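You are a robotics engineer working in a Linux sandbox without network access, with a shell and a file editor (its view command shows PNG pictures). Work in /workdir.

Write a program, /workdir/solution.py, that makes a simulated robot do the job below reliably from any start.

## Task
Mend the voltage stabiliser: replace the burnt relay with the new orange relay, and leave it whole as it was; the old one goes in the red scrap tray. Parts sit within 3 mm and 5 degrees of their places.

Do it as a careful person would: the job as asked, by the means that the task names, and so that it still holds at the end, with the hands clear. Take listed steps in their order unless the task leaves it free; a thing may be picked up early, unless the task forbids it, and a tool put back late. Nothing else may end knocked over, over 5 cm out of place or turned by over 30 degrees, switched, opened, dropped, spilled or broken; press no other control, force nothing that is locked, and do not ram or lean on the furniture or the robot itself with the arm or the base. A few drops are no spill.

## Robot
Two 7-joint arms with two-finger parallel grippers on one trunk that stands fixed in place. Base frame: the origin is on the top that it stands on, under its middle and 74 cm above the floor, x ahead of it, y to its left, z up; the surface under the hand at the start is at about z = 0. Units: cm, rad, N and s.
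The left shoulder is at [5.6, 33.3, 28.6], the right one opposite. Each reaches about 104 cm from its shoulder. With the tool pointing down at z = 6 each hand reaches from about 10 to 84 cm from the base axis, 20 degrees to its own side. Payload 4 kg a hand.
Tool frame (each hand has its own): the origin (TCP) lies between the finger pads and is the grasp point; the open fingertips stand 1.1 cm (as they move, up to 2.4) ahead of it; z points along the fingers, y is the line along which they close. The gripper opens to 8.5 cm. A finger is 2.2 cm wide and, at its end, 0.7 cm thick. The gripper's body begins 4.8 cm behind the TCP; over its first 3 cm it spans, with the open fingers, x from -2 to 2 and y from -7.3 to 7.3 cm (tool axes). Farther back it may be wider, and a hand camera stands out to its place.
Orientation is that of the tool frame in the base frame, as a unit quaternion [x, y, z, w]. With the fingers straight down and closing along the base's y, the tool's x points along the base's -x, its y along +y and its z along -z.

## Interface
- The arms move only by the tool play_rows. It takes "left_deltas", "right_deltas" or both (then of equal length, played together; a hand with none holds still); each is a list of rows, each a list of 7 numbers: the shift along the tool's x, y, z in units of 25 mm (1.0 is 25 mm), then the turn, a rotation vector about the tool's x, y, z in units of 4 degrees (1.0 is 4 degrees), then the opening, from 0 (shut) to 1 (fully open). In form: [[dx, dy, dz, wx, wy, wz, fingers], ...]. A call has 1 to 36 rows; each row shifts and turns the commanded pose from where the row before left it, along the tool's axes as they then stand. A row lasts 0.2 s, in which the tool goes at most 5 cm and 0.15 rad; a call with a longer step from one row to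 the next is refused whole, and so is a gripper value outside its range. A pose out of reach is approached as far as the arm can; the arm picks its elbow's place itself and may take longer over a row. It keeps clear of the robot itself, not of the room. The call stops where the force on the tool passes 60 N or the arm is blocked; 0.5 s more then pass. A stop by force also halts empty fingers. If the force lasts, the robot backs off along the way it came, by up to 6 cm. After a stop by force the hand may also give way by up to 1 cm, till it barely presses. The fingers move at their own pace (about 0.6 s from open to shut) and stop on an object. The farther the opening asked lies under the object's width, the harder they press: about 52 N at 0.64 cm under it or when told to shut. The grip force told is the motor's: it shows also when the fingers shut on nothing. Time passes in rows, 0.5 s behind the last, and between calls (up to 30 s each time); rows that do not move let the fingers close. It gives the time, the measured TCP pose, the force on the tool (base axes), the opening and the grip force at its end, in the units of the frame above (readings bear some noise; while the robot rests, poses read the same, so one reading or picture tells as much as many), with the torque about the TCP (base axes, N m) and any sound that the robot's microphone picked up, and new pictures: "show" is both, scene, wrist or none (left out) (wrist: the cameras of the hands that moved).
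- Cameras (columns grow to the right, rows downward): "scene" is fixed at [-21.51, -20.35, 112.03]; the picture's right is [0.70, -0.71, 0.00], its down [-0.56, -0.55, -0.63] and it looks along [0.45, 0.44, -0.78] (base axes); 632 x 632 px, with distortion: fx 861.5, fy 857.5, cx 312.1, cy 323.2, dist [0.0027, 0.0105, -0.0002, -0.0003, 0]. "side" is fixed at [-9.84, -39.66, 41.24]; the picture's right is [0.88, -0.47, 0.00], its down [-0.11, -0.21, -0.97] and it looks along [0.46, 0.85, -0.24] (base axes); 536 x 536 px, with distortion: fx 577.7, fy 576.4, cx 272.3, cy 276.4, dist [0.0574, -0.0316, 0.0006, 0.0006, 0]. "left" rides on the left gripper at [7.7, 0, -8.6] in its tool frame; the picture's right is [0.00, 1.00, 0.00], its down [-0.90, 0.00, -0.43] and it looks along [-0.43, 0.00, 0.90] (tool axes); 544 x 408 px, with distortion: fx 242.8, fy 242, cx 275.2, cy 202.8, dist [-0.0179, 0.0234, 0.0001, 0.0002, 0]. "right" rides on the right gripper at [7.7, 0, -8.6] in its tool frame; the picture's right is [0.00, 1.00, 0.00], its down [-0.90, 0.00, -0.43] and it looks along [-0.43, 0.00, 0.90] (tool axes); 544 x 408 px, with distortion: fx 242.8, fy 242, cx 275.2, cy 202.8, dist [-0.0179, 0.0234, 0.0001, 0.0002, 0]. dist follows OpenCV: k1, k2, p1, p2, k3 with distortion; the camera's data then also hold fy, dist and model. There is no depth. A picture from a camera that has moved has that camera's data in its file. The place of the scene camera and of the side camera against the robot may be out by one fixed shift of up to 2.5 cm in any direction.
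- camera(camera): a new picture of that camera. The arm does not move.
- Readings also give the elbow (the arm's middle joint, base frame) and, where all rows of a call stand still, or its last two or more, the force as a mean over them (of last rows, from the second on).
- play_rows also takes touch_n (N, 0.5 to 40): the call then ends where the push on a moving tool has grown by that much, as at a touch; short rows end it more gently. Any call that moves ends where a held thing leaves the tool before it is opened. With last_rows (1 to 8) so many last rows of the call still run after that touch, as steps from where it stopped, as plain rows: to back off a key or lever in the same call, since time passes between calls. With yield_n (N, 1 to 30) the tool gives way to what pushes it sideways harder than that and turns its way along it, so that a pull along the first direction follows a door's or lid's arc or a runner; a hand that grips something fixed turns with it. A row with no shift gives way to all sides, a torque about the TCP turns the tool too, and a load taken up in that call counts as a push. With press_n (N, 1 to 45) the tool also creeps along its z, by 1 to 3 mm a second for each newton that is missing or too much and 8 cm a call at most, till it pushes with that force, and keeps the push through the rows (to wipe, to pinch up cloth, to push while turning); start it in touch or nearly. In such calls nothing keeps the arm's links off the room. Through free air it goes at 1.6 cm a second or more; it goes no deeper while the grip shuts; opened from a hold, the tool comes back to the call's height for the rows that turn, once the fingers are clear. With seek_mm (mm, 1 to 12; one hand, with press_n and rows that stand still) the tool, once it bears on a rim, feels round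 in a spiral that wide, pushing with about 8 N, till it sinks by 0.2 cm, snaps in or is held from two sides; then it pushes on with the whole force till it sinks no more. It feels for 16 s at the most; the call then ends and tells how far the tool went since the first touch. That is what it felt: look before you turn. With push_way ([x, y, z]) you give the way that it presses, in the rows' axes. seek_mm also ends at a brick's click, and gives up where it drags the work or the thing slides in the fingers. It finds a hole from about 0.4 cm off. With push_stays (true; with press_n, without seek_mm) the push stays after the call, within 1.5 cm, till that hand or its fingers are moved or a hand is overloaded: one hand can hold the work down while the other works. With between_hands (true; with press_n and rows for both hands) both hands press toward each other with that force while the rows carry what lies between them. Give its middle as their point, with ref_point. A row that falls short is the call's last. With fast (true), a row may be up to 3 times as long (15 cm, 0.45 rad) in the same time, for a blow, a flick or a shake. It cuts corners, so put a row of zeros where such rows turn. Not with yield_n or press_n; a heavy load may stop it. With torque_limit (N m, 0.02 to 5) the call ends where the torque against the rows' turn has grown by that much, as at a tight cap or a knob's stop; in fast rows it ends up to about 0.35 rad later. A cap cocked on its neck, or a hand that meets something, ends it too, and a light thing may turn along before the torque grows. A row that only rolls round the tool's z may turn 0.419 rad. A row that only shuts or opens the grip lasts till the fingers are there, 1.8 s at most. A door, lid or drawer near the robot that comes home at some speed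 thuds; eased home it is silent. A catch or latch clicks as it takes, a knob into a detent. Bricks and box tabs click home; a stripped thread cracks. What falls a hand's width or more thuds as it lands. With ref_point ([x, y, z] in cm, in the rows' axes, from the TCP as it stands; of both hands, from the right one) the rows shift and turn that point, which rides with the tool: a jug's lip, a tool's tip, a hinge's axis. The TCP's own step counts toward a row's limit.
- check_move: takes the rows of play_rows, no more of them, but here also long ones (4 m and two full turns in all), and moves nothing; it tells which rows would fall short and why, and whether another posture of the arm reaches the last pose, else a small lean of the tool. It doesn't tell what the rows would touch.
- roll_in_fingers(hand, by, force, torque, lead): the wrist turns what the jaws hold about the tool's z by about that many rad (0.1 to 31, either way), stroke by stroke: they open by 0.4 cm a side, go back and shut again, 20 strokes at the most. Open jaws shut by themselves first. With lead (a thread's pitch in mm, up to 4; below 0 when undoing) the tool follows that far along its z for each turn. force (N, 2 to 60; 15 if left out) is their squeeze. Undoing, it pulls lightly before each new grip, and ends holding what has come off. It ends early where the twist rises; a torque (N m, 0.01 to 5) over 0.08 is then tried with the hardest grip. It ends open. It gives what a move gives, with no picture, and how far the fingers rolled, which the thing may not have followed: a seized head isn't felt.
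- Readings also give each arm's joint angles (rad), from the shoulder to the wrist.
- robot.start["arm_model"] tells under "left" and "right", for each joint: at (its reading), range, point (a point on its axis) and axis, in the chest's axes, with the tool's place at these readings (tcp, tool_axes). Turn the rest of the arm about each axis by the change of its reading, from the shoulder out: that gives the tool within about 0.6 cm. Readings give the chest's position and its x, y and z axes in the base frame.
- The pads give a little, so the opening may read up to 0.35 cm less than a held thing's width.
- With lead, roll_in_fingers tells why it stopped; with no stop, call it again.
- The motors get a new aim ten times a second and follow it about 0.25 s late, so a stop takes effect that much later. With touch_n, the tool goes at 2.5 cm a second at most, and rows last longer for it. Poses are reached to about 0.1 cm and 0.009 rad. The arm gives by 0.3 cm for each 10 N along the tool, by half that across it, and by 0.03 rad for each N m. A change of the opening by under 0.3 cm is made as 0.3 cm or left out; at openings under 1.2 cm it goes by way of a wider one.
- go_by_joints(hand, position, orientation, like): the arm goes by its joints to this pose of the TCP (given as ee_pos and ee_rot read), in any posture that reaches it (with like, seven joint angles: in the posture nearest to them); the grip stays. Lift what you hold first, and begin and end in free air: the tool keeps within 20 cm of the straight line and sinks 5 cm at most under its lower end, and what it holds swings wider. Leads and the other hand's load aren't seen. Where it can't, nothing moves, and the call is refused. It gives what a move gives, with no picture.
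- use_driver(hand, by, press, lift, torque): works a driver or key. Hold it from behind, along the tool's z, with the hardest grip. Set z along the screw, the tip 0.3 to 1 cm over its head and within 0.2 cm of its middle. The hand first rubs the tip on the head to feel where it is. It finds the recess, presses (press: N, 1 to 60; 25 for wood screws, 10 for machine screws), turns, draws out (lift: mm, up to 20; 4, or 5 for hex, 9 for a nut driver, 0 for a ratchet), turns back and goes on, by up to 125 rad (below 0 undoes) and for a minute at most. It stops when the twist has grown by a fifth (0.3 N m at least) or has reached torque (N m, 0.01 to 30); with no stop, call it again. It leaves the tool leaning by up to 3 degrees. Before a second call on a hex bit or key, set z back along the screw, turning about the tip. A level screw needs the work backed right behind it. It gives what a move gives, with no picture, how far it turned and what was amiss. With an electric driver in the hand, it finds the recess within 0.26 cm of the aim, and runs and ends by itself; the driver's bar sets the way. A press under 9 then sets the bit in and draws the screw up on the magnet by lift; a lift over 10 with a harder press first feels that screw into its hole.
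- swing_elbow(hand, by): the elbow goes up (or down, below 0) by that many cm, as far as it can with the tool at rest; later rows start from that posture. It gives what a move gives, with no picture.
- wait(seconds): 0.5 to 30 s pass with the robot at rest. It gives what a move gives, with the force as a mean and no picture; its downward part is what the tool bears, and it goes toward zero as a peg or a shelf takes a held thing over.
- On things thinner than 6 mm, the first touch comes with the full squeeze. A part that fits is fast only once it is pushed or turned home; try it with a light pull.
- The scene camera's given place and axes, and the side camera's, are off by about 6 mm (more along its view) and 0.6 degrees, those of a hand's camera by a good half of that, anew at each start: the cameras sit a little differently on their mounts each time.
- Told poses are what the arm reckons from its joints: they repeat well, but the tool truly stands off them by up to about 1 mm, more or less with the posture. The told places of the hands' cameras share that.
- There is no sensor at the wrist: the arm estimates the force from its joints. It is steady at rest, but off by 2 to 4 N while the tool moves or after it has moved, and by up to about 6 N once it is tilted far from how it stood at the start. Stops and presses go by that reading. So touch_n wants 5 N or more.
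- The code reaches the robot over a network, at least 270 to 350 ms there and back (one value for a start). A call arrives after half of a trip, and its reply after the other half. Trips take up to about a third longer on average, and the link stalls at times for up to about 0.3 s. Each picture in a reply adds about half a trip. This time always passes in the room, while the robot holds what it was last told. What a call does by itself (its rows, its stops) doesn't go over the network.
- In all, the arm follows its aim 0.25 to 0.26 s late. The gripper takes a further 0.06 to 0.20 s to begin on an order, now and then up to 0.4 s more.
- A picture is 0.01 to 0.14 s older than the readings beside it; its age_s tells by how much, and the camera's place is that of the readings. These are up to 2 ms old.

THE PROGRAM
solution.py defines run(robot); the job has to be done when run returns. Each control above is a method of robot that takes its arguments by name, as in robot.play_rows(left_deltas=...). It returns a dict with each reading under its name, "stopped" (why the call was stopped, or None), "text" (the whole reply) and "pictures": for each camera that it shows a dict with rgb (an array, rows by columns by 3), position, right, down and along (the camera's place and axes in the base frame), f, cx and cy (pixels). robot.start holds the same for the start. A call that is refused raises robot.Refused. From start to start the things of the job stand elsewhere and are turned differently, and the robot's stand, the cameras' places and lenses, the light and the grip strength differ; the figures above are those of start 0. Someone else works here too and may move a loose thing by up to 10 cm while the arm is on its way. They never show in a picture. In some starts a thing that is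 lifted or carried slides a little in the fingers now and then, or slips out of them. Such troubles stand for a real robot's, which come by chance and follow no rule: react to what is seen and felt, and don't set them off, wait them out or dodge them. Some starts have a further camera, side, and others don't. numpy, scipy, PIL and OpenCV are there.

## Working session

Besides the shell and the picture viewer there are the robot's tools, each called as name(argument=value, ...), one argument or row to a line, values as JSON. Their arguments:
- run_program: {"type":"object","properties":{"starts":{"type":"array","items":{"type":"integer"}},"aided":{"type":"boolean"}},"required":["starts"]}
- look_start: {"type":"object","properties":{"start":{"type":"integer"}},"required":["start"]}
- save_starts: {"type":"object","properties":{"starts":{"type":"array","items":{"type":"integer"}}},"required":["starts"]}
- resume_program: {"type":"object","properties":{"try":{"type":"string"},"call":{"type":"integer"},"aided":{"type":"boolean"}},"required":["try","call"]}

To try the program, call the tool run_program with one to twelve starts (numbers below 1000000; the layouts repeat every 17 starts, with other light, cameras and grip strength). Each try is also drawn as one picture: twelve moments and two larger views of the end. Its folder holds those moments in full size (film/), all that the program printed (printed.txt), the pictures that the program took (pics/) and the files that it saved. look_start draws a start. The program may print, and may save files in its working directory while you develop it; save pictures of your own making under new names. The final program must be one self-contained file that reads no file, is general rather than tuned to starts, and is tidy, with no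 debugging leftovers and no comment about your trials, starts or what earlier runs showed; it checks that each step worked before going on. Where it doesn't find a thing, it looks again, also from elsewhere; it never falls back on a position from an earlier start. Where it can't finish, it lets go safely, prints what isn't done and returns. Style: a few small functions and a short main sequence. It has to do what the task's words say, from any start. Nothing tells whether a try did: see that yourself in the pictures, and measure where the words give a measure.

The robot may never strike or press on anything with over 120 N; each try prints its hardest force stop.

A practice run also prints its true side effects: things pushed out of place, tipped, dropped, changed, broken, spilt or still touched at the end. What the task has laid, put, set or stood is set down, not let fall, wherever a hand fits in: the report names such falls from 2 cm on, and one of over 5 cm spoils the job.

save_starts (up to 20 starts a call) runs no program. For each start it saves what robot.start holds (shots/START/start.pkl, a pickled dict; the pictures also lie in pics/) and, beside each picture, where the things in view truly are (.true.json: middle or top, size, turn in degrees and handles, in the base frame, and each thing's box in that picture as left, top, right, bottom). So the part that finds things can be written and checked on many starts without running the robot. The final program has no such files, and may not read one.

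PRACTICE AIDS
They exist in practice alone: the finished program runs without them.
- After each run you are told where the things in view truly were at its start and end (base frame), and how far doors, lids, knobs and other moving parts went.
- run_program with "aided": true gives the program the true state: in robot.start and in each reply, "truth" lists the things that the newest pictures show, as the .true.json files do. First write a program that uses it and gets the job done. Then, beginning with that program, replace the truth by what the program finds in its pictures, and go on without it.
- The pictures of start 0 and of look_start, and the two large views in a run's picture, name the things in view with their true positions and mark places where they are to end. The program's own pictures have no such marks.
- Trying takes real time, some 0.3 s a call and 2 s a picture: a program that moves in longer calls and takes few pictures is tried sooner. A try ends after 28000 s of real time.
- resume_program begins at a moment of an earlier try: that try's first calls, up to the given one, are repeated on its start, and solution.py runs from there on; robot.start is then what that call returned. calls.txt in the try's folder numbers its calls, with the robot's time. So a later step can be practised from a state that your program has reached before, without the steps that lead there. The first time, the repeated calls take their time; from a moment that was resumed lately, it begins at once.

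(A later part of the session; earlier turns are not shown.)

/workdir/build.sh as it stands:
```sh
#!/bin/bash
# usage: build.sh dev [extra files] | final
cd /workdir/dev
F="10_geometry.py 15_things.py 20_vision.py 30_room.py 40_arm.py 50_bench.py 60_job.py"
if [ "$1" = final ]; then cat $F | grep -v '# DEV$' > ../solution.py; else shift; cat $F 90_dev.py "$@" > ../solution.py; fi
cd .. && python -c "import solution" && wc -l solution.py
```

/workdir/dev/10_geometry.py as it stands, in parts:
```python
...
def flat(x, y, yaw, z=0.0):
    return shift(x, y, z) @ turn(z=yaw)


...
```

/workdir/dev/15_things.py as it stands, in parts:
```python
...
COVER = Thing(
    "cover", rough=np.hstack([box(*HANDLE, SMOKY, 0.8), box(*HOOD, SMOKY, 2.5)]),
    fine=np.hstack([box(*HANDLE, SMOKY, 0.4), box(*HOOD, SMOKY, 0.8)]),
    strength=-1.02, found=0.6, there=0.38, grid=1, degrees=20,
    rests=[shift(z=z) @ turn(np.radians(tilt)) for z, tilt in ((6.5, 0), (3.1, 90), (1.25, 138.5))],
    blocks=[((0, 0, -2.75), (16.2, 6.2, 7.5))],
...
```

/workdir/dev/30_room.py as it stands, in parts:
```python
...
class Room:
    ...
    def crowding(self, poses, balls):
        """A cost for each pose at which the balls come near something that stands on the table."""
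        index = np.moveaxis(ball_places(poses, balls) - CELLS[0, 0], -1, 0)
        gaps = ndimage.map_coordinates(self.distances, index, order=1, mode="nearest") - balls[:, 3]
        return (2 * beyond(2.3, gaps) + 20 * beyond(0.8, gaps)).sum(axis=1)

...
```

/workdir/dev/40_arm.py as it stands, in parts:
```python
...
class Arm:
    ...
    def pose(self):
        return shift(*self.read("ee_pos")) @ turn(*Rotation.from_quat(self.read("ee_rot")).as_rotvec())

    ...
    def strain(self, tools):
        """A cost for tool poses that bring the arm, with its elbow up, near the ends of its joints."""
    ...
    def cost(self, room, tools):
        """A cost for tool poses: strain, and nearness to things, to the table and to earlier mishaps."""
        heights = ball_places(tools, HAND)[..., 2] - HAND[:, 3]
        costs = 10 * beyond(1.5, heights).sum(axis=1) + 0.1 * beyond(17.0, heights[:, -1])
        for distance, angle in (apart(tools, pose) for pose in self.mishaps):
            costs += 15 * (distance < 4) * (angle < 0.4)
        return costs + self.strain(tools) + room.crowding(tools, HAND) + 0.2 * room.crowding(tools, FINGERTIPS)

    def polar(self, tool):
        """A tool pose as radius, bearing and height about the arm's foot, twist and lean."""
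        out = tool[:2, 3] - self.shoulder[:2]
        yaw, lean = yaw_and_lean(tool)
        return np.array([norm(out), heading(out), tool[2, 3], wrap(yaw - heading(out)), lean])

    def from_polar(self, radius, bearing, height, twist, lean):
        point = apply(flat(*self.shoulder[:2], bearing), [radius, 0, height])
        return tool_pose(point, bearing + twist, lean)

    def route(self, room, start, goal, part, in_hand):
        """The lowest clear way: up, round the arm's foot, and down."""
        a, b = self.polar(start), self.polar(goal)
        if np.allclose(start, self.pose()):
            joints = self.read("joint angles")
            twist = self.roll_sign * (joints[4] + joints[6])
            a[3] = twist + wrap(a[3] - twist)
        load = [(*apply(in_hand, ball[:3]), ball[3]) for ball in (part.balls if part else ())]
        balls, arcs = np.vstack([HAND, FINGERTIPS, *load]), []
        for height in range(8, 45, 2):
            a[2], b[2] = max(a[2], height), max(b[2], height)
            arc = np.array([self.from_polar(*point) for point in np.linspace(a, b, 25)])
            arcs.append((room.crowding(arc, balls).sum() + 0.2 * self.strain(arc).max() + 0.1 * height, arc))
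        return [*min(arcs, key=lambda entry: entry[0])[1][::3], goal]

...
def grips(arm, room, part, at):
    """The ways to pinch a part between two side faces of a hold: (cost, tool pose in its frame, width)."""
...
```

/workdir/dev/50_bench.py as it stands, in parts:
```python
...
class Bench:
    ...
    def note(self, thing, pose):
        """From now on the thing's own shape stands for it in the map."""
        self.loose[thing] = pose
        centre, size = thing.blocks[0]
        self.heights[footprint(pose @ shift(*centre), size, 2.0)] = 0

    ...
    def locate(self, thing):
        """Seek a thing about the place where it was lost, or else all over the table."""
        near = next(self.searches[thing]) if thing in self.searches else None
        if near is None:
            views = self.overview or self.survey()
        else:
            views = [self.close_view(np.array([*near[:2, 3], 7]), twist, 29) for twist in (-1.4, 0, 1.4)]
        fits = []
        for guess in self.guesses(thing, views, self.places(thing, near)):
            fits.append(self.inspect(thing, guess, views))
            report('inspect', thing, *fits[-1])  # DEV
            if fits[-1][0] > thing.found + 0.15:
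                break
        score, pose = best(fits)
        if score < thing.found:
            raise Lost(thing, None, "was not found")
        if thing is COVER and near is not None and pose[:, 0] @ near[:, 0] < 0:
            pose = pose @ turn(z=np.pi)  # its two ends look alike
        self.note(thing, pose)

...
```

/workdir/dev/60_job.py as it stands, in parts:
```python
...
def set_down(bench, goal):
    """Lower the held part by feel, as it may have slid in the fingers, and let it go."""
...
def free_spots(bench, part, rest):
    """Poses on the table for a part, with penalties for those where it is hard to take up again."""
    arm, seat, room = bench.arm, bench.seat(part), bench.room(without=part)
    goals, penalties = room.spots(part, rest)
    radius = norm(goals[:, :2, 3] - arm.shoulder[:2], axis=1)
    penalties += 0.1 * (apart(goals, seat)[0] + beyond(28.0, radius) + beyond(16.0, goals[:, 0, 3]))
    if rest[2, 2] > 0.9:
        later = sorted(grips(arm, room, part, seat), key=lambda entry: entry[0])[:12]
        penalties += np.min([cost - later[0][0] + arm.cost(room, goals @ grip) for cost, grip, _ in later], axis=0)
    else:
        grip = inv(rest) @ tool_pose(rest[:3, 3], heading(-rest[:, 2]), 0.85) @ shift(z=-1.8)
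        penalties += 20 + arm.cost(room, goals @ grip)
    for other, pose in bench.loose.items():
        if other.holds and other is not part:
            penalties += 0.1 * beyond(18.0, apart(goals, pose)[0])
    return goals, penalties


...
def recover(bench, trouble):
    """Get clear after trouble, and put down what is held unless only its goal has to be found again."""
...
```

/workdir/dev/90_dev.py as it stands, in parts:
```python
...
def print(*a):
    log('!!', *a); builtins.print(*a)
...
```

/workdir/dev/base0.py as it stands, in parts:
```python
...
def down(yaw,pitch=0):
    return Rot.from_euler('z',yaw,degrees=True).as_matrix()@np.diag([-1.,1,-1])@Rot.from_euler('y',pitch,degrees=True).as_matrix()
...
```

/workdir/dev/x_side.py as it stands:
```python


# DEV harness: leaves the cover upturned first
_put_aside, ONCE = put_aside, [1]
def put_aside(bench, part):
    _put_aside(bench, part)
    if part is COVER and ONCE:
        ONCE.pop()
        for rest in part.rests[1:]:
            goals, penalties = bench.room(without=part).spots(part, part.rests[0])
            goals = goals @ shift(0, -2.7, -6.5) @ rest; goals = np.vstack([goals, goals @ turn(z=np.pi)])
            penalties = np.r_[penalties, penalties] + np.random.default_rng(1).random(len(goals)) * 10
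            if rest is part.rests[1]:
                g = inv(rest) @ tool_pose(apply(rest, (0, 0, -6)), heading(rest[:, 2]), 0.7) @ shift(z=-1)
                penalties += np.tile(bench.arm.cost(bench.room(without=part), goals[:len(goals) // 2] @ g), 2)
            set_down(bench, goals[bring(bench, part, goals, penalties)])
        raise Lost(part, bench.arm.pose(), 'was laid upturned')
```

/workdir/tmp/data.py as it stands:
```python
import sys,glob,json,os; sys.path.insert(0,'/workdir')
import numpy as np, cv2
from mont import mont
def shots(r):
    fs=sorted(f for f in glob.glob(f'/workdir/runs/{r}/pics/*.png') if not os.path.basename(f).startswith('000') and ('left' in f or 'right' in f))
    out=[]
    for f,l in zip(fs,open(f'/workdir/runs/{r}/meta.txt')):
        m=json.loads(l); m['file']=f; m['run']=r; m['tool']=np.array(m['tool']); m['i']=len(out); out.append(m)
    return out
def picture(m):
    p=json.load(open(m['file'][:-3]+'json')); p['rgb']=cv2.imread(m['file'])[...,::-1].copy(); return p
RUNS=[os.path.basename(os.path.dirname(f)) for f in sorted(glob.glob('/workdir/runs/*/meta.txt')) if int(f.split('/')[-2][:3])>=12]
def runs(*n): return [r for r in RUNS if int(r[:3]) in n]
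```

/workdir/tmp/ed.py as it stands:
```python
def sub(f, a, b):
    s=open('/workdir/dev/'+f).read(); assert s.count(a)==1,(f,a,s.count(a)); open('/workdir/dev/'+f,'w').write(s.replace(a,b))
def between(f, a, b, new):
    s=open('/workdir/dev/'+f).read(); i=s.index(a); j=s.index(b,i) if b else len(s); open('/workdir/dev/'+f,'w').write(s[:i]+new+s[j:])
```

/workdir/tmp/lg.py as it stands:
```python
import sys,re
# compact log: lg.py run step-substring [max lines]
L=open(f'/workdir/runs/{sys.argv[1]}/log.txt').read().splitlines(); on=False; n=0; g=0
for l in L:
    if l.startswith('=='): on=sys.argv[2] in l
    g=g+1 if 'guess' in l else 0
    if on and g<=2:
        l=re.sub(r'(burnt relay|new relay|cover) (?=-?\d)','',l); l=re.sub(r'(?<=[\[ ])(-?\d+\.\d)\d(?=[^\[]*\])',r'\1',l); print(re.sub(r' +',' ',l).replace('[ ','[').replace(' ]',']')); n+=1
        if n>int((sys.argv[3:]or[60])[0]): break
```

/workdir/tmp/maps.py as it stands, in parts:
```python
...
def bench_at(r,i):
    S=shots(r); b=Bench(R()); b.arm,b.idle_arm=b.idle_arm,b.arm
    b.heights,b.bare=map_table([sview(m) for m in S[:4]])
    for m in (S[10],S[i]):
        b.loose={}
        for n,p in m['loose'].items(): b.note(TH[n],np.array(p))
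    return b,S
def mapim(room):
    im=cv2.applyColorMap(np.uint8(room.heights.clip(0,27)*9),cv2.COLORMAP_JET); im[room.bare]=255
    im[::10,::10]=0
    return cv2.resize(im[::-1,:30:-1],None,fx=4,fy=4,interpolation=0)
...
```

```bash
cd /workdir/tmp && cat > dbg.py <<'E'
from maps import *
b,S=bench_at('034_start38',31)
k=S[31]['known']['clear cover']; print(k)
at=flat(16.56,-5.27,np.radians(k['yaw']))@COVER.rests[2]
b.seated.discard(COVER); b.note(COVER,at)
b.arm.pose=lambda: np.array(S[31]['tool'])
room=b.room(without=COVER)
G=list(grips(b.arm,room,COVER,at)); print(len(G), sorted(round(g[0]) for g in G))
for rest in COVER.rests[:2]:
    goals,pen=free_spots(b,COVER,rest); print(len(goals),pen.min())
    R=[]
    for c,g,w in G:
        if c<250:
            t=pen+b.arm.cost(room,goals@g); i=t.argmin(); R.append((round(c),round(pen[i]),round(t[i]),b.arm.polar(at@g),b.arm.polar(goals[i]@g)))
    for r in sorted(R,key=lambda r:r[0]+r[2])[:4]: print(r)
E
python dbg.py
```

```text
{'centre': [14.9, -5.8, 3.2], 'yaw': 105.0, 'tilt': 138}
48 [0, 0, 0, 0, 1, 1, 1, 1, 2, 2, 2, 2, 3, 3, 4, 4, 32, 64, 64, 230, 330, 339, 339, 786, 841, 841, 1087, 1438, 1438, 1720, 2059, 2661, 2743, 3168, 3260, 3476, 3478, 3541, 3582, 3831, 3873, 3972, 4115, 4384, 4542, 4589, 4664, 4746]
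422 2.8573588086584545
(0, 42, 32458, array([47.84, -1.39,  6.87,  1.65,  0.09]), array([42.45, -1.25, -0.37,  1.77,  2.5 ]))
(32, 8, 32525, array([31.92, -1.43,  6.87,  1.69,  0.09]), array([31.82, -1.21, -0.37,  0.68,  2.5 ]))
(0, 4, 35737, array([47.85, -1.39,  6.86,  1.65,  0.17]), array([42.47, -1.3 , -0.43,  1.56,  2.59]))
(0, 29, 38220, array([47.84, -1.39,  6.87, -1.49, -0.09]), array([39.94, -1.28, -0.37, -1.34, -2.5 ]))
276 25.134126811575506
(0, 151, 164, array([47.84, -1.39,  6.87,  1.65,  0.09]), array([32.31, -0.52,  3.82, -1.05,  0.93]))
(32, 68, 135, array([31.92, -1.43,  6.87,  1.69,  0.09]), array([36.79, -0.71,  3.82,  2.28,  0.93]))
(0, 151, 171, array([47.85, -1.39,  6.86,  1.65,  0.17]), array([32.28, -0.52,  3.73, -1.05,  1.02]))
(1, 151, 207, array([47.86, -1.39,  6.83,  1.65,  0.26]), array([32.26, -0.52,  3.64, -1.05,  1.11]))
```

```bash
cd /workdir && sed -i 's/heading(-rest\[:, 2\]), 0.85) @ shift(z=-1.8)/heading(-rest[:, 2]), 0.6) @ shift(z=-1.8)/' dev/60_job.py && ./build.sh dev x_side.py && cd tmp && cat >> dbg.py <<'E'
cv2.imwrite('m.png',mapim(room))
E
python dbg.py | tail -5
```

```text
1129 solution.py
276 22.975511530397867
(0, 74, 85, array([47.84, -1.39,  6.87,  1.65,  0.09]), array([33.17, -1.39,  3.82, -1.23,  0.93]))
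(0, 80, 99, array([47.85, -1.39,  6.86,  1.65,  0.17]), array([32.28, -0.52,  3.73, -1.05,  1.02]))
(1, 107, 115, array([47.86, -1.39,  6.83,  1.65,  0.26]), array([38.46, -1.34,  3.64, -1.54,  1.11]))
(1, 107, 127, array([47.87, -1.39,  6.8 ,  1.66,  0.35]), array([38.46, -1.34,  3.54, -1.54,  1.2 ]))
```

View /workdir/tmp/m.png

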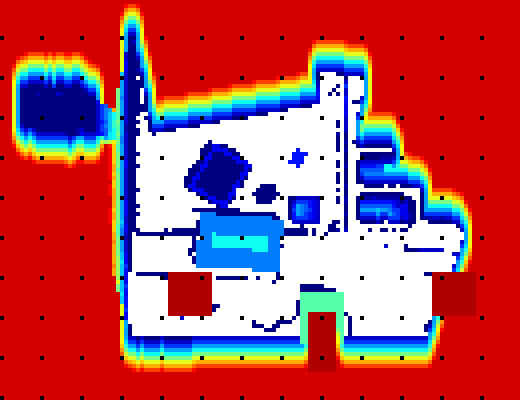

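run_program(
  starts=[38],
  aided=true,
)

```text
start 38: the program ran to its end; ended at 976 s after 396 calls; force stops 0; side effects: none; picture: runs/035_start38/film.png
truly, at the start (base frame, cm): voltage stabiliser middle [19.0, 20.6, 3.9], turned -94.0 degrees; orange relay middle [19.3, 25.6, 9.1], turned 86.0 degrees; orange relay middle [18.6, 15.7, 9.1], turned 86.0 degrees; orange relay middle [30.9, 13.6, 1.2], turned -143.0 degrees; clear cover middle [19.0, 20.6, 10.8], turned -94.0 degrees; burnt relay middle [19.0, 20.6, 9.1], turned 86.0 degrees; red scrap tray top [35.5, 25.5, 0.4], turned 59.0 degrees; orange pack cover middle [46.3, -15.5, 6.6], turned -90.0 degrees; relay block middle [26.8, 4.0, 0.8], turned -90.0 degrees; cell holder middle [36.3, -15.5, 0.9], turned -90.0 degrees; cell holder middle [26.8, -15.5, 0.9], turned -90.0 degrees; yellow banana plug middle [40.7, 58.2, 0.6], turned 90.0 degrees; leaflet middle [59.4, 23.1, 13.3], turned -80.0 degrees; yellow banana plug middle [40.7, 63.4, 0.6], turned 90.0 degrees; red scrap tray middle [35.5, 25.5, 1.5], turned -121.0 degrees; yellow banana lead middle [28.5, 60.8, 0.3]
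truly, at the end (base frame, cm): voltage stabiliser middle [19.0, 20.6, 3.9], turned -94.0 degrees; orange relay middle [19.3, 25.6, 9.1], turned 86.0 degrees; orange relay middle [18.6, 15.7, 9.1], turned 86.0 degrees; orange relay middle [40.1, 6.1, 2.2], turned 150.0 degrees; clear cover middle [14.9, -5.7, 3.2], turned 105.0 degrees; burnt relay middle [19.0, 20.6, 9.1], turned 86.0 degrees; red scrap tray top [35.5, 25.5, 0.4], turned 59.0 degrees; relay block middle [26.8, 4.0, 0.8], turned -90.0 degrees; red scrap tray middle [35.5, 25.5, 1.5], turned -121.0 degrees; teal cell middle [31.6, -45.8, 3.8], turned -60.0 degrees; teal cell middle [27.0, -45.8, 3.8], turned 160.0 degrees; teal cell middle [31.6, -50.0, 3.8], turned 80.0 degrees; cell holder middle [26.8, -15.5, 0.9], turned -90.0 degrees; teal cell middle [27.0, -50.0, 3.8], turned 90.0 degrees; teal cell middle [31.6, -54.2, 3.8], turned 10.0 degrees; blue spacer middle [37.3, -32.5, 1.5], turned 90.0 degrees
Trouble: the cover was laid upturned.
Trouble: the cover cannot be moved from where it seems to be.
Trouble: the cover cannot be moved from where it seems to be.
Trouble: the cover cannot be moved from where it seems to be.
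Trouble: the cover cannot be moved from where it seems to be.
Trouble: the cover cannot be moved from where it seems to be.
Trouble: the cover cannot be moved from where it seems to be.
Trouble: the cover cannot be moved from where it seems to be.
Trouble: the cover cannot be moved from where it seems to be.
Trouble: the cover cannot be moved from where it seems to be.
Not done: take the cover off; find the burnt relay; put the burnt relay in the scrap tray; plug the new relay in; put the cover back.
```

```bash
cd /workdir && sed -n '/laid upturned/,$p' runs/035_start38/log.txt | grep -v guess | head -9 | cut -c1-170; cd tmp; python - <<'E'
from maps import *
S=shots('035_start38')
for i in (30,31,32): print(i,S[i]['tag'],list(S[i]['loose']))
E
```

```text
!! Trouble: the cover was laid upturned.
inspect #27 cover 0.67 [16.57 -5.21  1.25] err [-0.06  0.04  0.07] yaw -0.3 tilt 138/138
inspect #29 cover 0.66 [16.58 -5.27  1.25] err [-0.05 -0.03  0.07] yaw -0.1 tilt 138/138
inspect #31 cover 0.74 [16.59 -5.24  1.25] err [-0.04  0.    0.07] yaw -0.2 tilt 138/138
!! Trouble: the cover cannot be moved from where it seems to be.
inspect #36 cover 0.61 [16.56 -5.24  1.25] err [-0.07  0.01  0.07] yaw -0.3 tilt 138/138
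inspect #38 cover 0.74 [16.57 -5.25  1.25] err [-0.06 -0.01  0.07] yaw -0.2 tilt 138/138
inspect #40 cover 0.31 [16.56 -0.79  1.25] err [3.43 4.67 0.07] yaw 157.3 tilt 138/138
!! Trouble: the cover cannot be moved from where it seems to be.
30 close_view inspect locate ['stabiliser', 'scrap tray', 'new relay']
31 close_view inspect locate ['stabiliser', 'scrap tray', 'new relay']
32 close_view locate where ['stabiliser', 'scrap tray', 'new relay']
```

```bash
cd /workdir && PYTHONPATH=tmp python - <<'E'
from ed import *
sub('50_bench.py',"""        if thing is COVER and near is not None and pose[:, 0] @ near[:, 0] < 0:
""","""        if thing is COVER and near is not None and pose[2, 2] > 0.9 and pose[:, 0] @ near[:, 0] < 0:
""")
E
./build.sh dev x_side.py
```

```text
1129 solution.py
```

run_program(
  starts=[38],
  aided=true,
)

```text
start 38: the program ran to its end; ended at 514 s after 235 calls; force stops 0; side effects: none; picture: runs/036_start38/film.png
truly, at the start (base frame, cm): voltage stabiliser middle [19.0, 20.6, 3.9], turned -94.0 degrees; orange relay middle [19.3, 25.6, 9.1], turned 86.0 degrees; orange relay middle [18.6, 15.7, 9.1], turned 86.0 degrees; orange relay middle [30.9, 13.6, 1.2], turned -143.0 degrees; clear cover middle [19.0, 20.6, 10.8], turned -94.0 degrees; burnt relay middle [19.0, 20.6, 9.1], turned 86.0 degrees; red scrap tray top [35.5, 25.5, 0.4], turned 59.0 degrees; orange pack cover middle [46.3, -15.5, 6.6], turned -90.0 degrees; relay block middle [26.8, 4.0, 0.8], turned -90.0 degrees; cell holder middle [36.3, -15.5, 0.9], turned -90.0 degrees; cell holder middle [26.8, -15.5, 0.9], turned -90.0 degrees; yellow banana plug middle [40.7, 58.2, 0.6], turned 90.0 degrees; leaflet middle [59.4, 23.1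, 13.3], turned -80.0 degrees; yellow banana plug middle [40.7, 63.4, 0.6], turned 90.0 degrees; red scrap tray middle [35.5, 25.5, 1.5], turned -121.0 degrees; yellow banana lead middle [28.5, 60.8, 0.3]
truly, at the end (base frame, cm): voltage stabiliser middle [19.0, 20.6, 3.9], turned -94.0 degrees; orange relay middle [19.3, 25.6, 9.1], turned 86.0 degrees; orange relay middle [18.6, 15.7, 9.1], turned 86.0 degrees; orange relay middle [19.0, 20.6, 9.1], turned 86.0 degrees; clear cover middle [19.0, 20.6, 10.8], turned -94.0 degrees; burnt relay middle [35.6, 25.5, 2.6], turned 89.0 degrees; red scrap tray top [35.5, 25.5, 0.4], turned 59.0 degrees; red scrap tray middle [35.5, 25.5, 1.5], turned -121.0 degrees; relay block middle [26.8, 4.0, 0.8], turned -90.0 degrees; teal cell middle [31.6, -45.8, 3.8], turned -60.0 degrees; teal cell middle [27.0, -45.8, 3.8], turned 160.0 degrees; teal cell middle [31.6, -50.0, 3.8], turned 80.0 degrees; teal cell middle [27.0, -50.0, 3.8], turned 90.0 degrees; teal cell middle [31.6, -54.2, 3.8], turned 10.0 degrees; blue spacer middle [37.3, -32.5, 1.5], turned 90.0 degrees; cell block middle [29.3, -50.0, 1.2], turned -90.0 degrees
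Trouble: the left hand did not get to its place (None).
Trouble: something is under the cover.
Trouble: the cover is not where it was.
The stabiliser is mended.
```

```bash
cd /workdir && python tmp/lg.py 036_start38 'stand_on_table cover' 40 | grep -v guess | head -24; awk '$2>=18 && $2<=24' runs/036_start38/joints.txt | cut -c1-150
```

```text
== stand_on_table cover t 183.7 cpu 51
 grip? 5.8 [18. -0.7 15.3 2.2 0.0] [34. 40. 6.5] [28.7 0.2 8.3 -0.2 0.0]
check #16 stabiliser 0.9 [18.8 20.5 0.] err [-0.1 -0.0 0.] yaw -179.9 tilt 0/0
confirm #17 stabiliser 0.45 [18.8 20.5 0.] err [-0.1 -0.0 0.] yaw -179.9 tilt 0/0
 set [0.0 -0.0 -0.]
check #18 0.83 [34.1 40.0 6.5] err [-0.0 -0.0 0.] yaw -179.8 tilt 0/0
 grip? 40.2 [28.9 0.2 7.6 -1.8 -0.9] [11.6 -9.3 3.1] [43.1 -1.4 3.4 1.9 0.6]
check #19 0.51 [34.1 40.3 6.5] err [-0.0 0.2 0.] yaw -179.4 tilt 0/0
confirm #20 0.38 [34.1 40.3 6.5] err [-0.0 0.2 0.] yaw -179.4 tilt 0/0
 set [0. -0.0 -0.1]
 grip? 47.4 [32.8 -1.3 3.7 -1.2 0.9] [14.3 -11.3 1.2] [49.2 -1.5 6.8 1.0 0.1]
 grip? 103.4 [43.0 -1.4 4.5 1.9 0.2] [16.6 -5.3 1.2] [39.7 -1.2 1.6 -1.6 1.1]
check #21 0.69 [11.5 -9.3 3.1] err [-0.1 0.1 0.] yaw -180.0 tilt 90/90
confirm #22 0.59 [11.5 -9.3 3.1] err [-0.1 0.1 0.] yaw -180.0 tilt 90/90
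!! Trouble: the left hand did not get to its place (None).
!! Trouble: something is under the cover.
 set [-0.0 0.0 0.0]
check #23 0.24 [18.3 -1.1 6.5] err [2.2 0.7 0.] yaw 166.8 tilt 0/0
!! Trouble: the cover is not where it was.
inspect #28 0.88 [16.0 -1.8 6.5] err [-0.0 0.0 0.] yaw 179.7 tilt 0/0
196.9 18 [17.93 -0.77 15.37  2.28  0.09] [ 1.16 -0.01  0.29  2.47  0.09  0.74 -2.44] pop 
199.6 18 [17.91 -0.77 17.54  2.27  0.09] [ 1.16 -0.07  0.28  2.42  0.1   0.85 -2.46]  
200.9 18 [17.93 -0.78 21.34  2.28  0.09] [ 1.16 -0.15  0.25  2.33  0.11  1.03 -2.48]  
206.4 18 [28.88  0.25 14.25 -0.25  0.09] [ 1.79 -0.4   1.85  2.35  0.62  0.68 -0.38]  
210.0 18 [28.75  0.24 11.6  -0.25  0.09] [ 2.05 -0.35  2.22  2.39  0.55  0.51 -0.27]  
215.4 18 [28.82  0.24  8.3  -0.24  0.09] [ 2.23 -0.43  2.42  2.43  0.74  0.39 -0.44]  stopped in row 23 (left hand): the force on the tool changed by 
216.7 18 [28.84  0.24  8.29 -0.24  0.09] [ 2.23 -0.43  2.42  2.43  0.74  0.39 -0.44]  
218.4 18 [28.53  0.25 11.88 -0.24  0.09] [ 2.02 -0.35  2.19  2.39  0.55  0.52 -0.27]  
220.2 18 [28.59  0.25 17.81 -0.24  0.09] [ 1.66 -0.18  1.86  2.29  0.23  0.73  0.04]  
221.7 18 [28.59  0.25 17.78 -0.24  0.09] [ 1.66 -0.18  1.86  2.29  0.23  0.73  0.03]  
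226.1 19 [30.05  0.25 42.07  0.    0.  ] [ 1.47  0.2   2.04  1.55 -0.18  1.68  0.32]  
238.1 19 [28.2   0.07 11.98 -1.64 -0.96] [ 0.59  0.74 -0.14  2.13  0.81  1.22  0.16]  
239.9 20 [28.21  0.07 11.99 -1.63 -0.96] [ 0.59  0.74 -0.14  2.13  0.81  1.22  0.17]  
243.5 20 [29.07  0.25  7.66 -1.81 -0.96] [ 0.52  0.84 -0.06  2.22  0.97  1.05  0.05]  
245.9 21 [29.07  0.24  7.6  -1.8  -0.96] [ 0.52  0.84 -0.06  2.22  0.97  1.05  0.05]  
248.6 21 [29.05  0.24  9.8  -1.81 -0.96] [ 0.52  0.78 -0.07  2.22  0.94  1.09  0.1 ]  
249.8 21 [29.05  0.24 13.65 -1.8  -0.96] [ 0.5   0.67 -0.09  2.22  0.89  1.16  0.2 ]  
257.0 21 [43.08 -1.46  9.34  1.98  0.61] [ 1.79  0.82  0.03  1.55  0.45  1.24 -2.54]  
258.9 21 [43.2  -1.46  6.68  1.99  0.61] [ 1.77  0.87  0.    1.55  0.48  1.2  -2.58]  
264.8 21 [43.2  -1.46  3.22  1.98  0.61] [ 1.76  0.93 -0.02  1.56  0.51  1.14 -2.63]  stopped in row 25 (left hand): the force on the tool changed by 
266.0 21 [43.2  -1.46  3.22  1.98  0.61] [ 1.76  0.93 -0.02  1.56  0.51  1.14 -2.63]  
267.7 21 [44.02 -1.5   6.1   2.02  0.61] [ 1.76  0.9  -0.07  1.5   0.51  1.24 -2.63]  
269.4 21 [43.99 -1.5  12.1   2.02  0.61] [ 1.76  0.8  -0.07  1.48  0.49  1.35 -2.57]  
270.6 21 [44.   -1.5  12.12  2.02  0.61] [ 1.76  0.81 -0.07  1.47  0.49  1.35 -2.57]  
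275.0 21 [43.69 -1.49 11.27  2.02  0.26] [ 1.54  0.64 -0.15  1.69  0.36  1.01 -2.42]  
276.8 22 [43.69 -1.49 11.28  2.02  0.26] [ 1.54  0.64 -0.15  1.69  0.36  1.01 -2.42]  
280.4 22 [42.97 -1.46  4.45  1.98  0.26] [ 1.52  0.74 -0.14  1.77  0.43  0.83 -2.47]  
283.0 23 [42.96 -1.46  4.47  1.98  0.26] [ 1.52  0.74 -0.13  1.77  0.43  0.83 -2.48]  
285.6 23 [42.98 -1.46  6.69  1.98  0.26] [ 1.52  0.7  -0.14  1.76  0.41  0.88 -2.45]  
286.9 23 [42.98 -1.46 10.56  1.98  0.26] [ 1.51  0.63 -0.16  1.73  0.38  0.97 -2.41]  
296.0 23 [39.93 -1.27 29.89 -1.4   1.05] [ 2.98 -1.22  1.45  1.8   0.24  1.1   1.23]  
297.4 23 [39.83 -1.26 29.92 -1.56  1.1 ] [ 3.06 -1.2   1.56  1.67  0.12  1.26  1.44]  
298.4 23 [39.82 -1.26 30.02 -1.56  1.1 ] [ 3.06 -1.2   1.56  1.67  0.12  1.26  1.44]  
316.5 23 [45.39 -0.85 38.16  1.23 -0.55] [ 0.89  0.57  0.67  1.07 -0.73  2.   -0.77]  
322.0 23 [48.06 -0.67 13.4   2.5  -1.31] [ 0.38  1.03  0.47  2.33 -1.92  1.74  0.01]  
325.7 23 [47.98 -0.67 11.6   2.5  -1.31] [ 0.21  1.04  0.23  2.32 -1.92  1.57  0.12]  stopped in row 4 (left hand): the force on the tool changed by a
327.5 23 [47.86 -0.67 17.54  2.5  -1.31] [ 0.21  0.84  0.25  2.36 -1.87  1.5  -0.01]  
334.6 23 [36.85 -1.25 13.21  1.26 -1.31] [ 0.6   1.11 -0.17  1.48 -0.6   1.67 -0.45]  
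336.5 23 [36.79 -1.26 10.57  1.26 -1.31] [ 0.6   1.16 -0.17  1.46 -0.59  1.65 -0.43]  
342.2 23 [36.78 -1.26  7.34  1.26 -1.31] [ 0.61  1.23 -0.16  1.44 -0.58  1.61 -0.4 ]  stopped in row 24 (left hand): the force on the tool changed by 
343.4 23 [36.78 -1.26  7.34  1.26 -1.31] [ 0.61  1.23 -0.16  1.44 -0.58  1.61 -0.4 ]  
345.1 23 [38.01 -1.17  8.24  1.17 -1.31] [ 0.58  1.24 -0.15  1.33 -0.56  1.71 -0.43]  
346.9 23 [37.95 -1.17 14.31  1.17 -1.31] [ 0.57  1.12 -0.17  1.38 -0.58  1.76 -0.49]  
348.1 23 [37.95 -1.17 14.27  1.17 -1.31] [ 0.57  1.12 -0.17  1.38 -0.58  1.76 -0.49]  
350.1 24 [37.95 -1.17 14.27  1.17 -1.31] [ 0.57  1.12 -0.17  1.38 -0.58  1.76 -0.49]  
351.9 24 [37.99 -1.17 20.32  1.17 -1.31] [ 0.56  1.01 -0.18  1.39 -0.6   1.84 -0.55]  
353.1 24 [38.   -1.17 20.27  1.17 -1.31] [ 0.56  1.01 -0.18  1.39 -0.6   1.84 -0.55]  
359.9 24 [36.46 -1.3  26.05 -1.4   0.05] [ 0.59  0.28 -0.84  1.79  0.18  1.15  1.22]  
```

```bash
cd /workdir && PYTHONPATH=tmp python - <<'E'
from ed import *
sub('x_side.py',"""            set_down(bench""","""            penalties += 20 * norm(goals[:, :2, 3] - ((9.3, -12.7) if rest is part.rests[1] else (16.6, -5.3)), axis=1)
            set_down(bench""")
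E
./build.sh dev x_side.py
```

```text
1130 solution.py
```

run_program(
  starts=[38],
  aided=true,
)

```text
start 38: the program ran to its end; ended at 487 s after 197 calls; force stops 0; side effects: none; picture: runs/037_start38/film.png
truly, at the start (base frame, cm): voltage stabiliser middle [19.0, 20.6, 3.9], turned -94.0 degrees; orange relay middle [19.3, 25.6, 9.1], turned 86.0 degrees; orange relay middle [18.6, 15.7, 9.1], turned 86.0 degrees; orange relay middle [30.9, 13.6, 1.2], turned -143.0 degrees; clear cover middle [19.0, 20.6, 10.8], turned -94.0 degrees; burnt relay middle [19.0, 20.6, 9.1], turned 86.0 degrees; red scrap tray top [35.5, 25.5, 0.4], turned 59.0 degrees; orange pack cover middle [46.3, -15.5, 6.6], turned -90.0 degrees; relay block middle [26.8, 4.0, 0.8], turned -90.0 degrees; cell holder middle [36.3, -15.5, 0.9], turned -90.0 degrees; cell holder middle [26.8, -15.5, 0.9], turned -90.0 degrees; yellow banana plug middle [40.7, 58.2, 0.6], turned 90.0 degrees; leaflet middle [59.4, 23.1, 13.3], turned -80.0 degrees; yellow banana plug middle [40.7, 63.4, 0.6], turned 90.0 degrees; red scrap tray middle [35.5, 25.5, 1.5], turned -121.0 degrees; yellow banana lead middle [28.5, 60.8, 0.3]
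truly, at the end (base frame, cm): voltage stabiliser middle [19.0, 20.6, 3.9], turned -94.0 degrees; orange relay middle [19.3, 25.6, 9.1], turned 86.0 degrees; orange relay middle [18.6, 15.7, 9.1], turned 86.0 degrees; orange relay middle [19.0, 20.6, 9.1], turned 86.0 degrees; clear cover middle [19.0, 20.6, 10.8], turned -94.0 degrees; burnt relay middle [35.7, 25.5, 2.6], turned 89.0 degrees; red scrap tray top [35.5, 25.5, 0.4], turned 59.0 degrees; red scrap tray middle [35.5, 25.5, 1.5], turned -121.0 degrees; relay block middle [26.8, 4.0, 0.8], turned -90.0 degrees; teal cell middle [31.6, -45.8, 3.8], turned -60.0 degrees; teal cell middle [27.0, -45.8, 3.8], turned 160.0 degrees; teal cell middle [31.6, -50.0, 3.8], turned 80.0 degrees; teal cell middle [27.0, -50.0, 3.8], turned 90.0 degrees; teal cell middle [31.6, -54.2, 3.8], turned 10.0 degrees; blue spacer middle [37.3, -32.5, 1.5], turned 90.0 degrees; cell block middle [29.3, -50.0, 1.2], turned -90.0 degrees
Trouble: the cover is not where it was.
Trouble: the left hand did not get to its place (stopped in row 14 (left hand): the arm was blocked; the commanded pose is now the measured one).
The stabiliser is mended.
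```

```bash
cd /workdir && python tmp/lg.py 037_start38 'stand_on_table cover' 40 | grep -v guess | head -14; grep -B4 -A2 blocked runs/037_start38/joints.txt | cut -c1-150;  grep -B3 -A3 blocked runs/037_start38/log.txt | cut -c1-150
```

```text
== stand_on_table cover t 182.9 cpu 51
 grip? 5.8 [17.9 -0.7 15.3 2.2 0.0] [34. 40. 6.5] [28.7 0.2 8.3 -0.2 0.0]
check #16 stabiliser 0.9 [18.8 20.6 0.] err [-0.1 0.0 0.] yaw -179.9 tilt 0/0
confirm #17 stabiliser 0.46 [18.8 20.6 0.] err [-0.1 0.0 0.] yaw -179.9 tilt 0/0
 set [0.0 0.0 -0.0]
check #18 0.83 [34.1 40.0 6.5] err [-0. -0.0 0.] yaw 179.8 tilt 0/0
 grip? 69.6 [28.9 0.2 7.5 -1.8 -1.0] [9.3 -12.7 3.1] [46.0 -1.5 3.4 1.7 0.5]
check #19 0.17 [33.6 40.0 6.5] err [8.6 -4.1 0.] yaw -158.9 tilt 0/0
!! Trouble: the cover is not where it was.
inspect #24 0.81 [24.9 44.0 6.5] err [-0.0 -0.1 0.] yaw -179.5 tilt 0/0
381.8 36 [21.69  0.52  7.58  1.02  1.04] [-2.04 -1.06 -2.5   2.5   0.77  0.44 -2.93]  
384.4 36 [21.76  0.52  9.7   1.02  1.04] [-1.94 -1.03 -2.34  2.51  0.56  0.42 -2.63]  
385.8 36 [21.75  0.52 13.54  1.02  1.04] [-1.9  -0.89 -2.28  2.52  0.6   0.54 -2.57]  
395.7 36 [19.12 -0.4  37.92 -1.5   1.04] [ 2.12 -1.59  0.49  2.03  0.42  1.54  0.33]  
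399.2 36 [19.52 -0.78 36.33 -2.41  1.07] [ 2.86 -1.47  0.96  1.72  0.16  1.9   1.07]  stopped in row 14 (left hand): the arm was blocked; the commande
400.2 36 [19.52 -0.78 36.33 -2.41  1.07] [ 2.86 -1.47  0.96  1.72  0.16  1.9   1.07]  
409.2 36 [41.06 -0.67 39.83  1.08  1.05] [-0.87 -0.76 -1.46  1.8   0.22  0.94 -1.27]  
   grip? 32.9 [21.83  0.51  7.54  1.05  1.05] [18.95 20.63 13.5 ] [18.16 -0.75 14.54 -2.46  1.05]
check #34 cover 0.77 [24.78 44.12  6.5 ] err [-0.22 -0.08  0.  ] yaw 179.5 tilt 0/0
confirm #35 cover 0.3 [24.78 44.12  6.5 ] err [-0.22 -0.08  0.  ] yaw 179.5 tilt 0/0
!! Trouble: the left hand did not get to its place (stopped in row 14 (left hand): the arm was blocked; the commanded pose is now the measured one).
   set [ 0.12 -0.07  0.4 ]
check #36 cover 0.71 [42.91  7.03  6.5 ] err [-0.19 -0.07  0.  ] yaw 179.9 tilt 0/0
   grip? 3.2 [45.03 -0.61  8.3   0.05  0.09] [18.95 20.63 13.5 ] [17.99 -0.77 15.3   2.27  0.09]
```

```bash
cd /workdir && PYTHONPATH=tmp python - <<'E'
from ed import *
f='40_arm.py'
sub(f,'''"""The lowest clear way: up, round the arm's foot, and down."""''','''"""The lowest clear way: up, round the arm's foot with the hand leaning or straightened, and down."""''')
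sub(f,"""        for height in range(8, 45, 2):
            a[2], b[2] = max(a[2], height), max(b[2], height)
            arc = np.array([self.from_polar(*point) for point in np.linspace(a, b, 25)])
            arcs.append((room.crowding(arc, balls).sum() + 0.2 * self.strain(arc).max() + 0.1 * height, arc))
""","""        for height, leaning in product(range(8, 45, 2), (1, 0)):
            a[2], b[2] = max(a[2], height), max(b[2], height)
            between = np.linspace(a, b, 25) * (1, 1, 1, 1, leaning)
            points = [*np.linspace(a, between[0], 3), *between, *np.linspace(between[-1], b, 3)]
            arc = np.array([self.from_polar(*point) for point in points])
            effort = 0.2 * self.strain(arc).max() + 0.1 * height - 2 * leaning
            arcs.append((room.crowding(arc[2:-2], balls).sum() + effort, arc))
""".replace("arc[2:-2]","arc"))
sub('x_side.py',"""    if part is COVER and ONCE:
        ONCE.pop()
        for rest in part.rests[1:]:
""","""    if part is COVER and ONCE:
        ONCE.pop()
        for rest in part.rests[1:]:
""")
E
cat >> dev/x_side.py <<'E'
_bring = bring
def bring(bench, part, goals, penalties=0.0):
    if sys._getframe(1).f_code is put_aside.__code__:
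        for _ in range(3):
            try: return _bring(bench, part, goals, penalties)
            except Lost as e: print('harness:', e); recover(bench, e)
    return _bring(bench, part, goals, penalties)
E
./build.sh dev x_side.py
```

```text
1140 solution.py
```

run_program(
  starts=[38],
  aided=true,
)

```text
start 38: the program ran to its end; ended at 712 s after 276 calls; force stops 0; side effects: none; picture: runs/038_start38/film.png
truly, at the start (base frame, cm): voltage stabiliser middle [19.0, 20.6, 3.9], turned -94.0 degrees; orange relay middle [19.3, 25.6, 9.1], turned 86.0 degrees; orange relay middle [18.6, 15.7, 9.1], turned 86.0 degrees; orange relay middle [30.9, 13.6, 1.2], turned -143.0 degrees; clear cover middle [19.0, 20.6, 10.8], turned -94.0 degrees; burnt relay middle [19.0, 20.6, 9.1], turned 86.0 degrees; red scrap tray top [35.5, 25.5, 0.4], turned 59.0 degrees; orange pack cover middle [46.3, -15.5, 6.6], turned -90.0 degrees; relay block middle [26.8, 4.0, 0.8], turned -90.0 degrees; cell holder middle [36.3, -15.5, 0.9], turned -90.0 degrees; cell holder middle [26.8, -15.5, 0.9], turned -90.0 degrees; yellow banana plug middle [40.7, 58.2, 0.6], turned 90.0 degrees; leaflet middle [59.4, 23.1, 13.3], turned -80.0 degrees; yellow banana plug middle [40.7, 63.4, 0.6], turned 90.0 degrees; red scrap tray middle [35.5, 25.5, 1.5], turned -121.0 degrees; yellow banana lead middle [28.5, 60.8, 0.3]
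truly, at the end (base frame, cm): voltage stabiliser middle [19.0, 20.6, 3.9], turned -94.0 degrees; orange relay middle [19.3, 25.6, 9.1], turned 86.0 degrees; orange relay middle [18.6, 15.7, 9.1], turned 86.0 degrees; orange relay middle [19.0, 20.6, 9.1], turned 86.0 degrees; clear cover middle [19.0, 20.6, 10.8], turned 86.0 degrees; burnt relay middle [35.7, 25.4, 2.6], turned 89.0 degrees; red scrap tray top [35.5, 25.5, 0.4], turned 59.0 degrees; red scrap tray middle [35.5, 25.5, 1.5], turned -121.0 degrees; relay block middle [26.8, 4.0, 0.8], turned -90.0 degrees; teal cell middle [31.6, -45.8, 3.8], turned -60.0 degrees; teal cell middle [27.0, -45.8, 3.8], turned 160.0 degrees; teal cell middle [31.6, -50.0, 3.8], turned 80.0 degrees; teal cell middle [27.0, -50.0, 3.8], turned 90.0 degrees; teal cell middle [31.6, -54.2, 3.8], turned 10.0 degrees; blue spacer middle [37.3, -32.5, 1.5], turned 90.0 degrees; cell block middle [29.3, -50.0, 1.2], turned -90.0 degrees
Trouble: the cover was laid upturned.
Trouble: the cover is not where it was.
The stabiliser is mended.
```

```bash
cd /workdir && sed -n '/laid upturned/,/single_out/p' runs/038_start38/log.txt | grep -v guess | cut -c1-150; cd tmp; python - <<'E'
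from maps import *
S=shots('038_start38')
print([(i,m['tag'].split()[0]) for i,m in enumerate(S) if 28<i<44])
E
```

```text
!! Trouble: the cover was laid upturned.
inspect #27 cover 0.51 [15.21 -1.96  1.25] err [0.43 0.18 0.07] yaw -4.6 tilt 138/138
inspect #29 cover 0.68 [14.73 -1.98  1.25] err [-0.06  0.03  0.07] yaw -0.4 tilt 138/138
inspect #31 cover 0.33 [14.78 -4.93  1.25] err [-0.01 -2.93  0.07] yaw -0.0 tilt 138/138
   grip? 51.5 [43.2  -1.46  6.87  1.45  0.09] [40.   0.   3.1] [37.12 -0.71  3.82 -1.12  0.93]
check #32 cover 0.61 [14.74 -1.98  1.25] err [-0.05  0.05  0.07] yaw -0.7 tilt 138/138
confirm #33 cover 0.44 [14.74 -1.98  1.25] err [-0.05  0.05  0.07] yaw -0.7 tilt 138/138
   set [ 0.04  0.1  -0.13]
check #34 cover 0.45 [40.06  0.07  3.1 ] err [-0.03  0.08  0.  ] yaw -0.1 tilt 90/90
   grip? 14.9 [47.89 -0.79  4.61  2.09  0.52] [34.  40.   6.5] [28.54  0.19  7.54 -1.76 -1.05]
check #35 cover 0.39 [39.87 -0.05  3.1 ] err [-0.22 -0.05  0.  ] yaw -0.3 tilt 90/90
confirm #36 cover 0.37 [39.87 -0.05  3.1 ] err [-0.22 -0.05  0.  ] yaw -0.3 tilt 90/90
   set [ 0.09 -0.04  0.09]
check #37 cover 0.37 [34.16 40.13  6.5 ] err [-0.04  0.13  0.  ] yaw 4.4 tilt 0/0
!! Trouble: the cover is not where it was.
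inspect #42 cover 0.88 [34.15 40.    6.5 ] err [-0.05 -0.    0.  ] yaw 179.6 tilt 0/0
== single_out burnt relay t 584.9 cpu 106
[(29, 'close_view'), (30, 'close_view'), (31, 'close_view'), (32, 'check'), (33, 'confirm'), (34, 'check'), (35, 'check'), (36, 'confirm'), (37, 'check'), (38, 'close_view'), (39, 'close_view'), (40, 'close_view'), (41, 'close_view'), (42, 'close_view'), (43, 'close_view')]
```

```bash
cd /workdir && cp -r dev old/dev4 && ./build.sh dev; cat tmp/sum.py
```

```text
1115 solution.py
import sys,glob,re,numpy as np
np.set_printoptions(precision=2,suppress=True,linewidth=200)
E={}
for n in sys.argv[1:]:
  for d in sorted(glob.glob(f'/workdir/runs/{int(n):03d}_*')):
    L=open(d+'/log.txt').read().splitlines(); step=''; out=[]; g=[]
    for l in L:
        if l.startswith('=='): step=' '.join(l.split()[1:3])
        m=re.match(r'\s*(\w+) #(\d+) ([a-z ]+) (-?[\d.]+) (?:\[.*?\]|None)(?: err \[(.*?)\] yaw (\S+))?',l)
        if m:
            e=[float(x) for x in m[5].split()]+[(float(m[6])+90)%180-90] if m[5] else [0]*4
            E.setdefault((m[1],m[3]),[]).append([float(m[4]),np.hypot(*e[:2]),abs(e[2]),abs(e[3])])
            if m[1] in('held','check','inspect') and (max(np.abs(e[:3]))>0.28 or abs(e[3])>2.5): out.append(f'{m[1]}#{m[2]} {m[3]} {m[4]} {np.array(e)}')
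        if (l.startswith('!!') and 'mended' not in l) or 'NO SNAP' in l or 'DROP' in l: out.append(f'[{step}] '+l.strip()[:110])
        if 'grip?' in l: g.append(round(float(l.split()[1])))
    print(d.split('/')[-1],'grips',g,'sets',sum(' set ' in l for l in L),*['\n     '+o for o in out[:14]])
print('; '.join(f'{k[0]} {k[1]} {np.sort(np.array(e)[:,0])[:3]}' for k,e in sorted(E.items()) if k[0] not in ('guess','held')))
```

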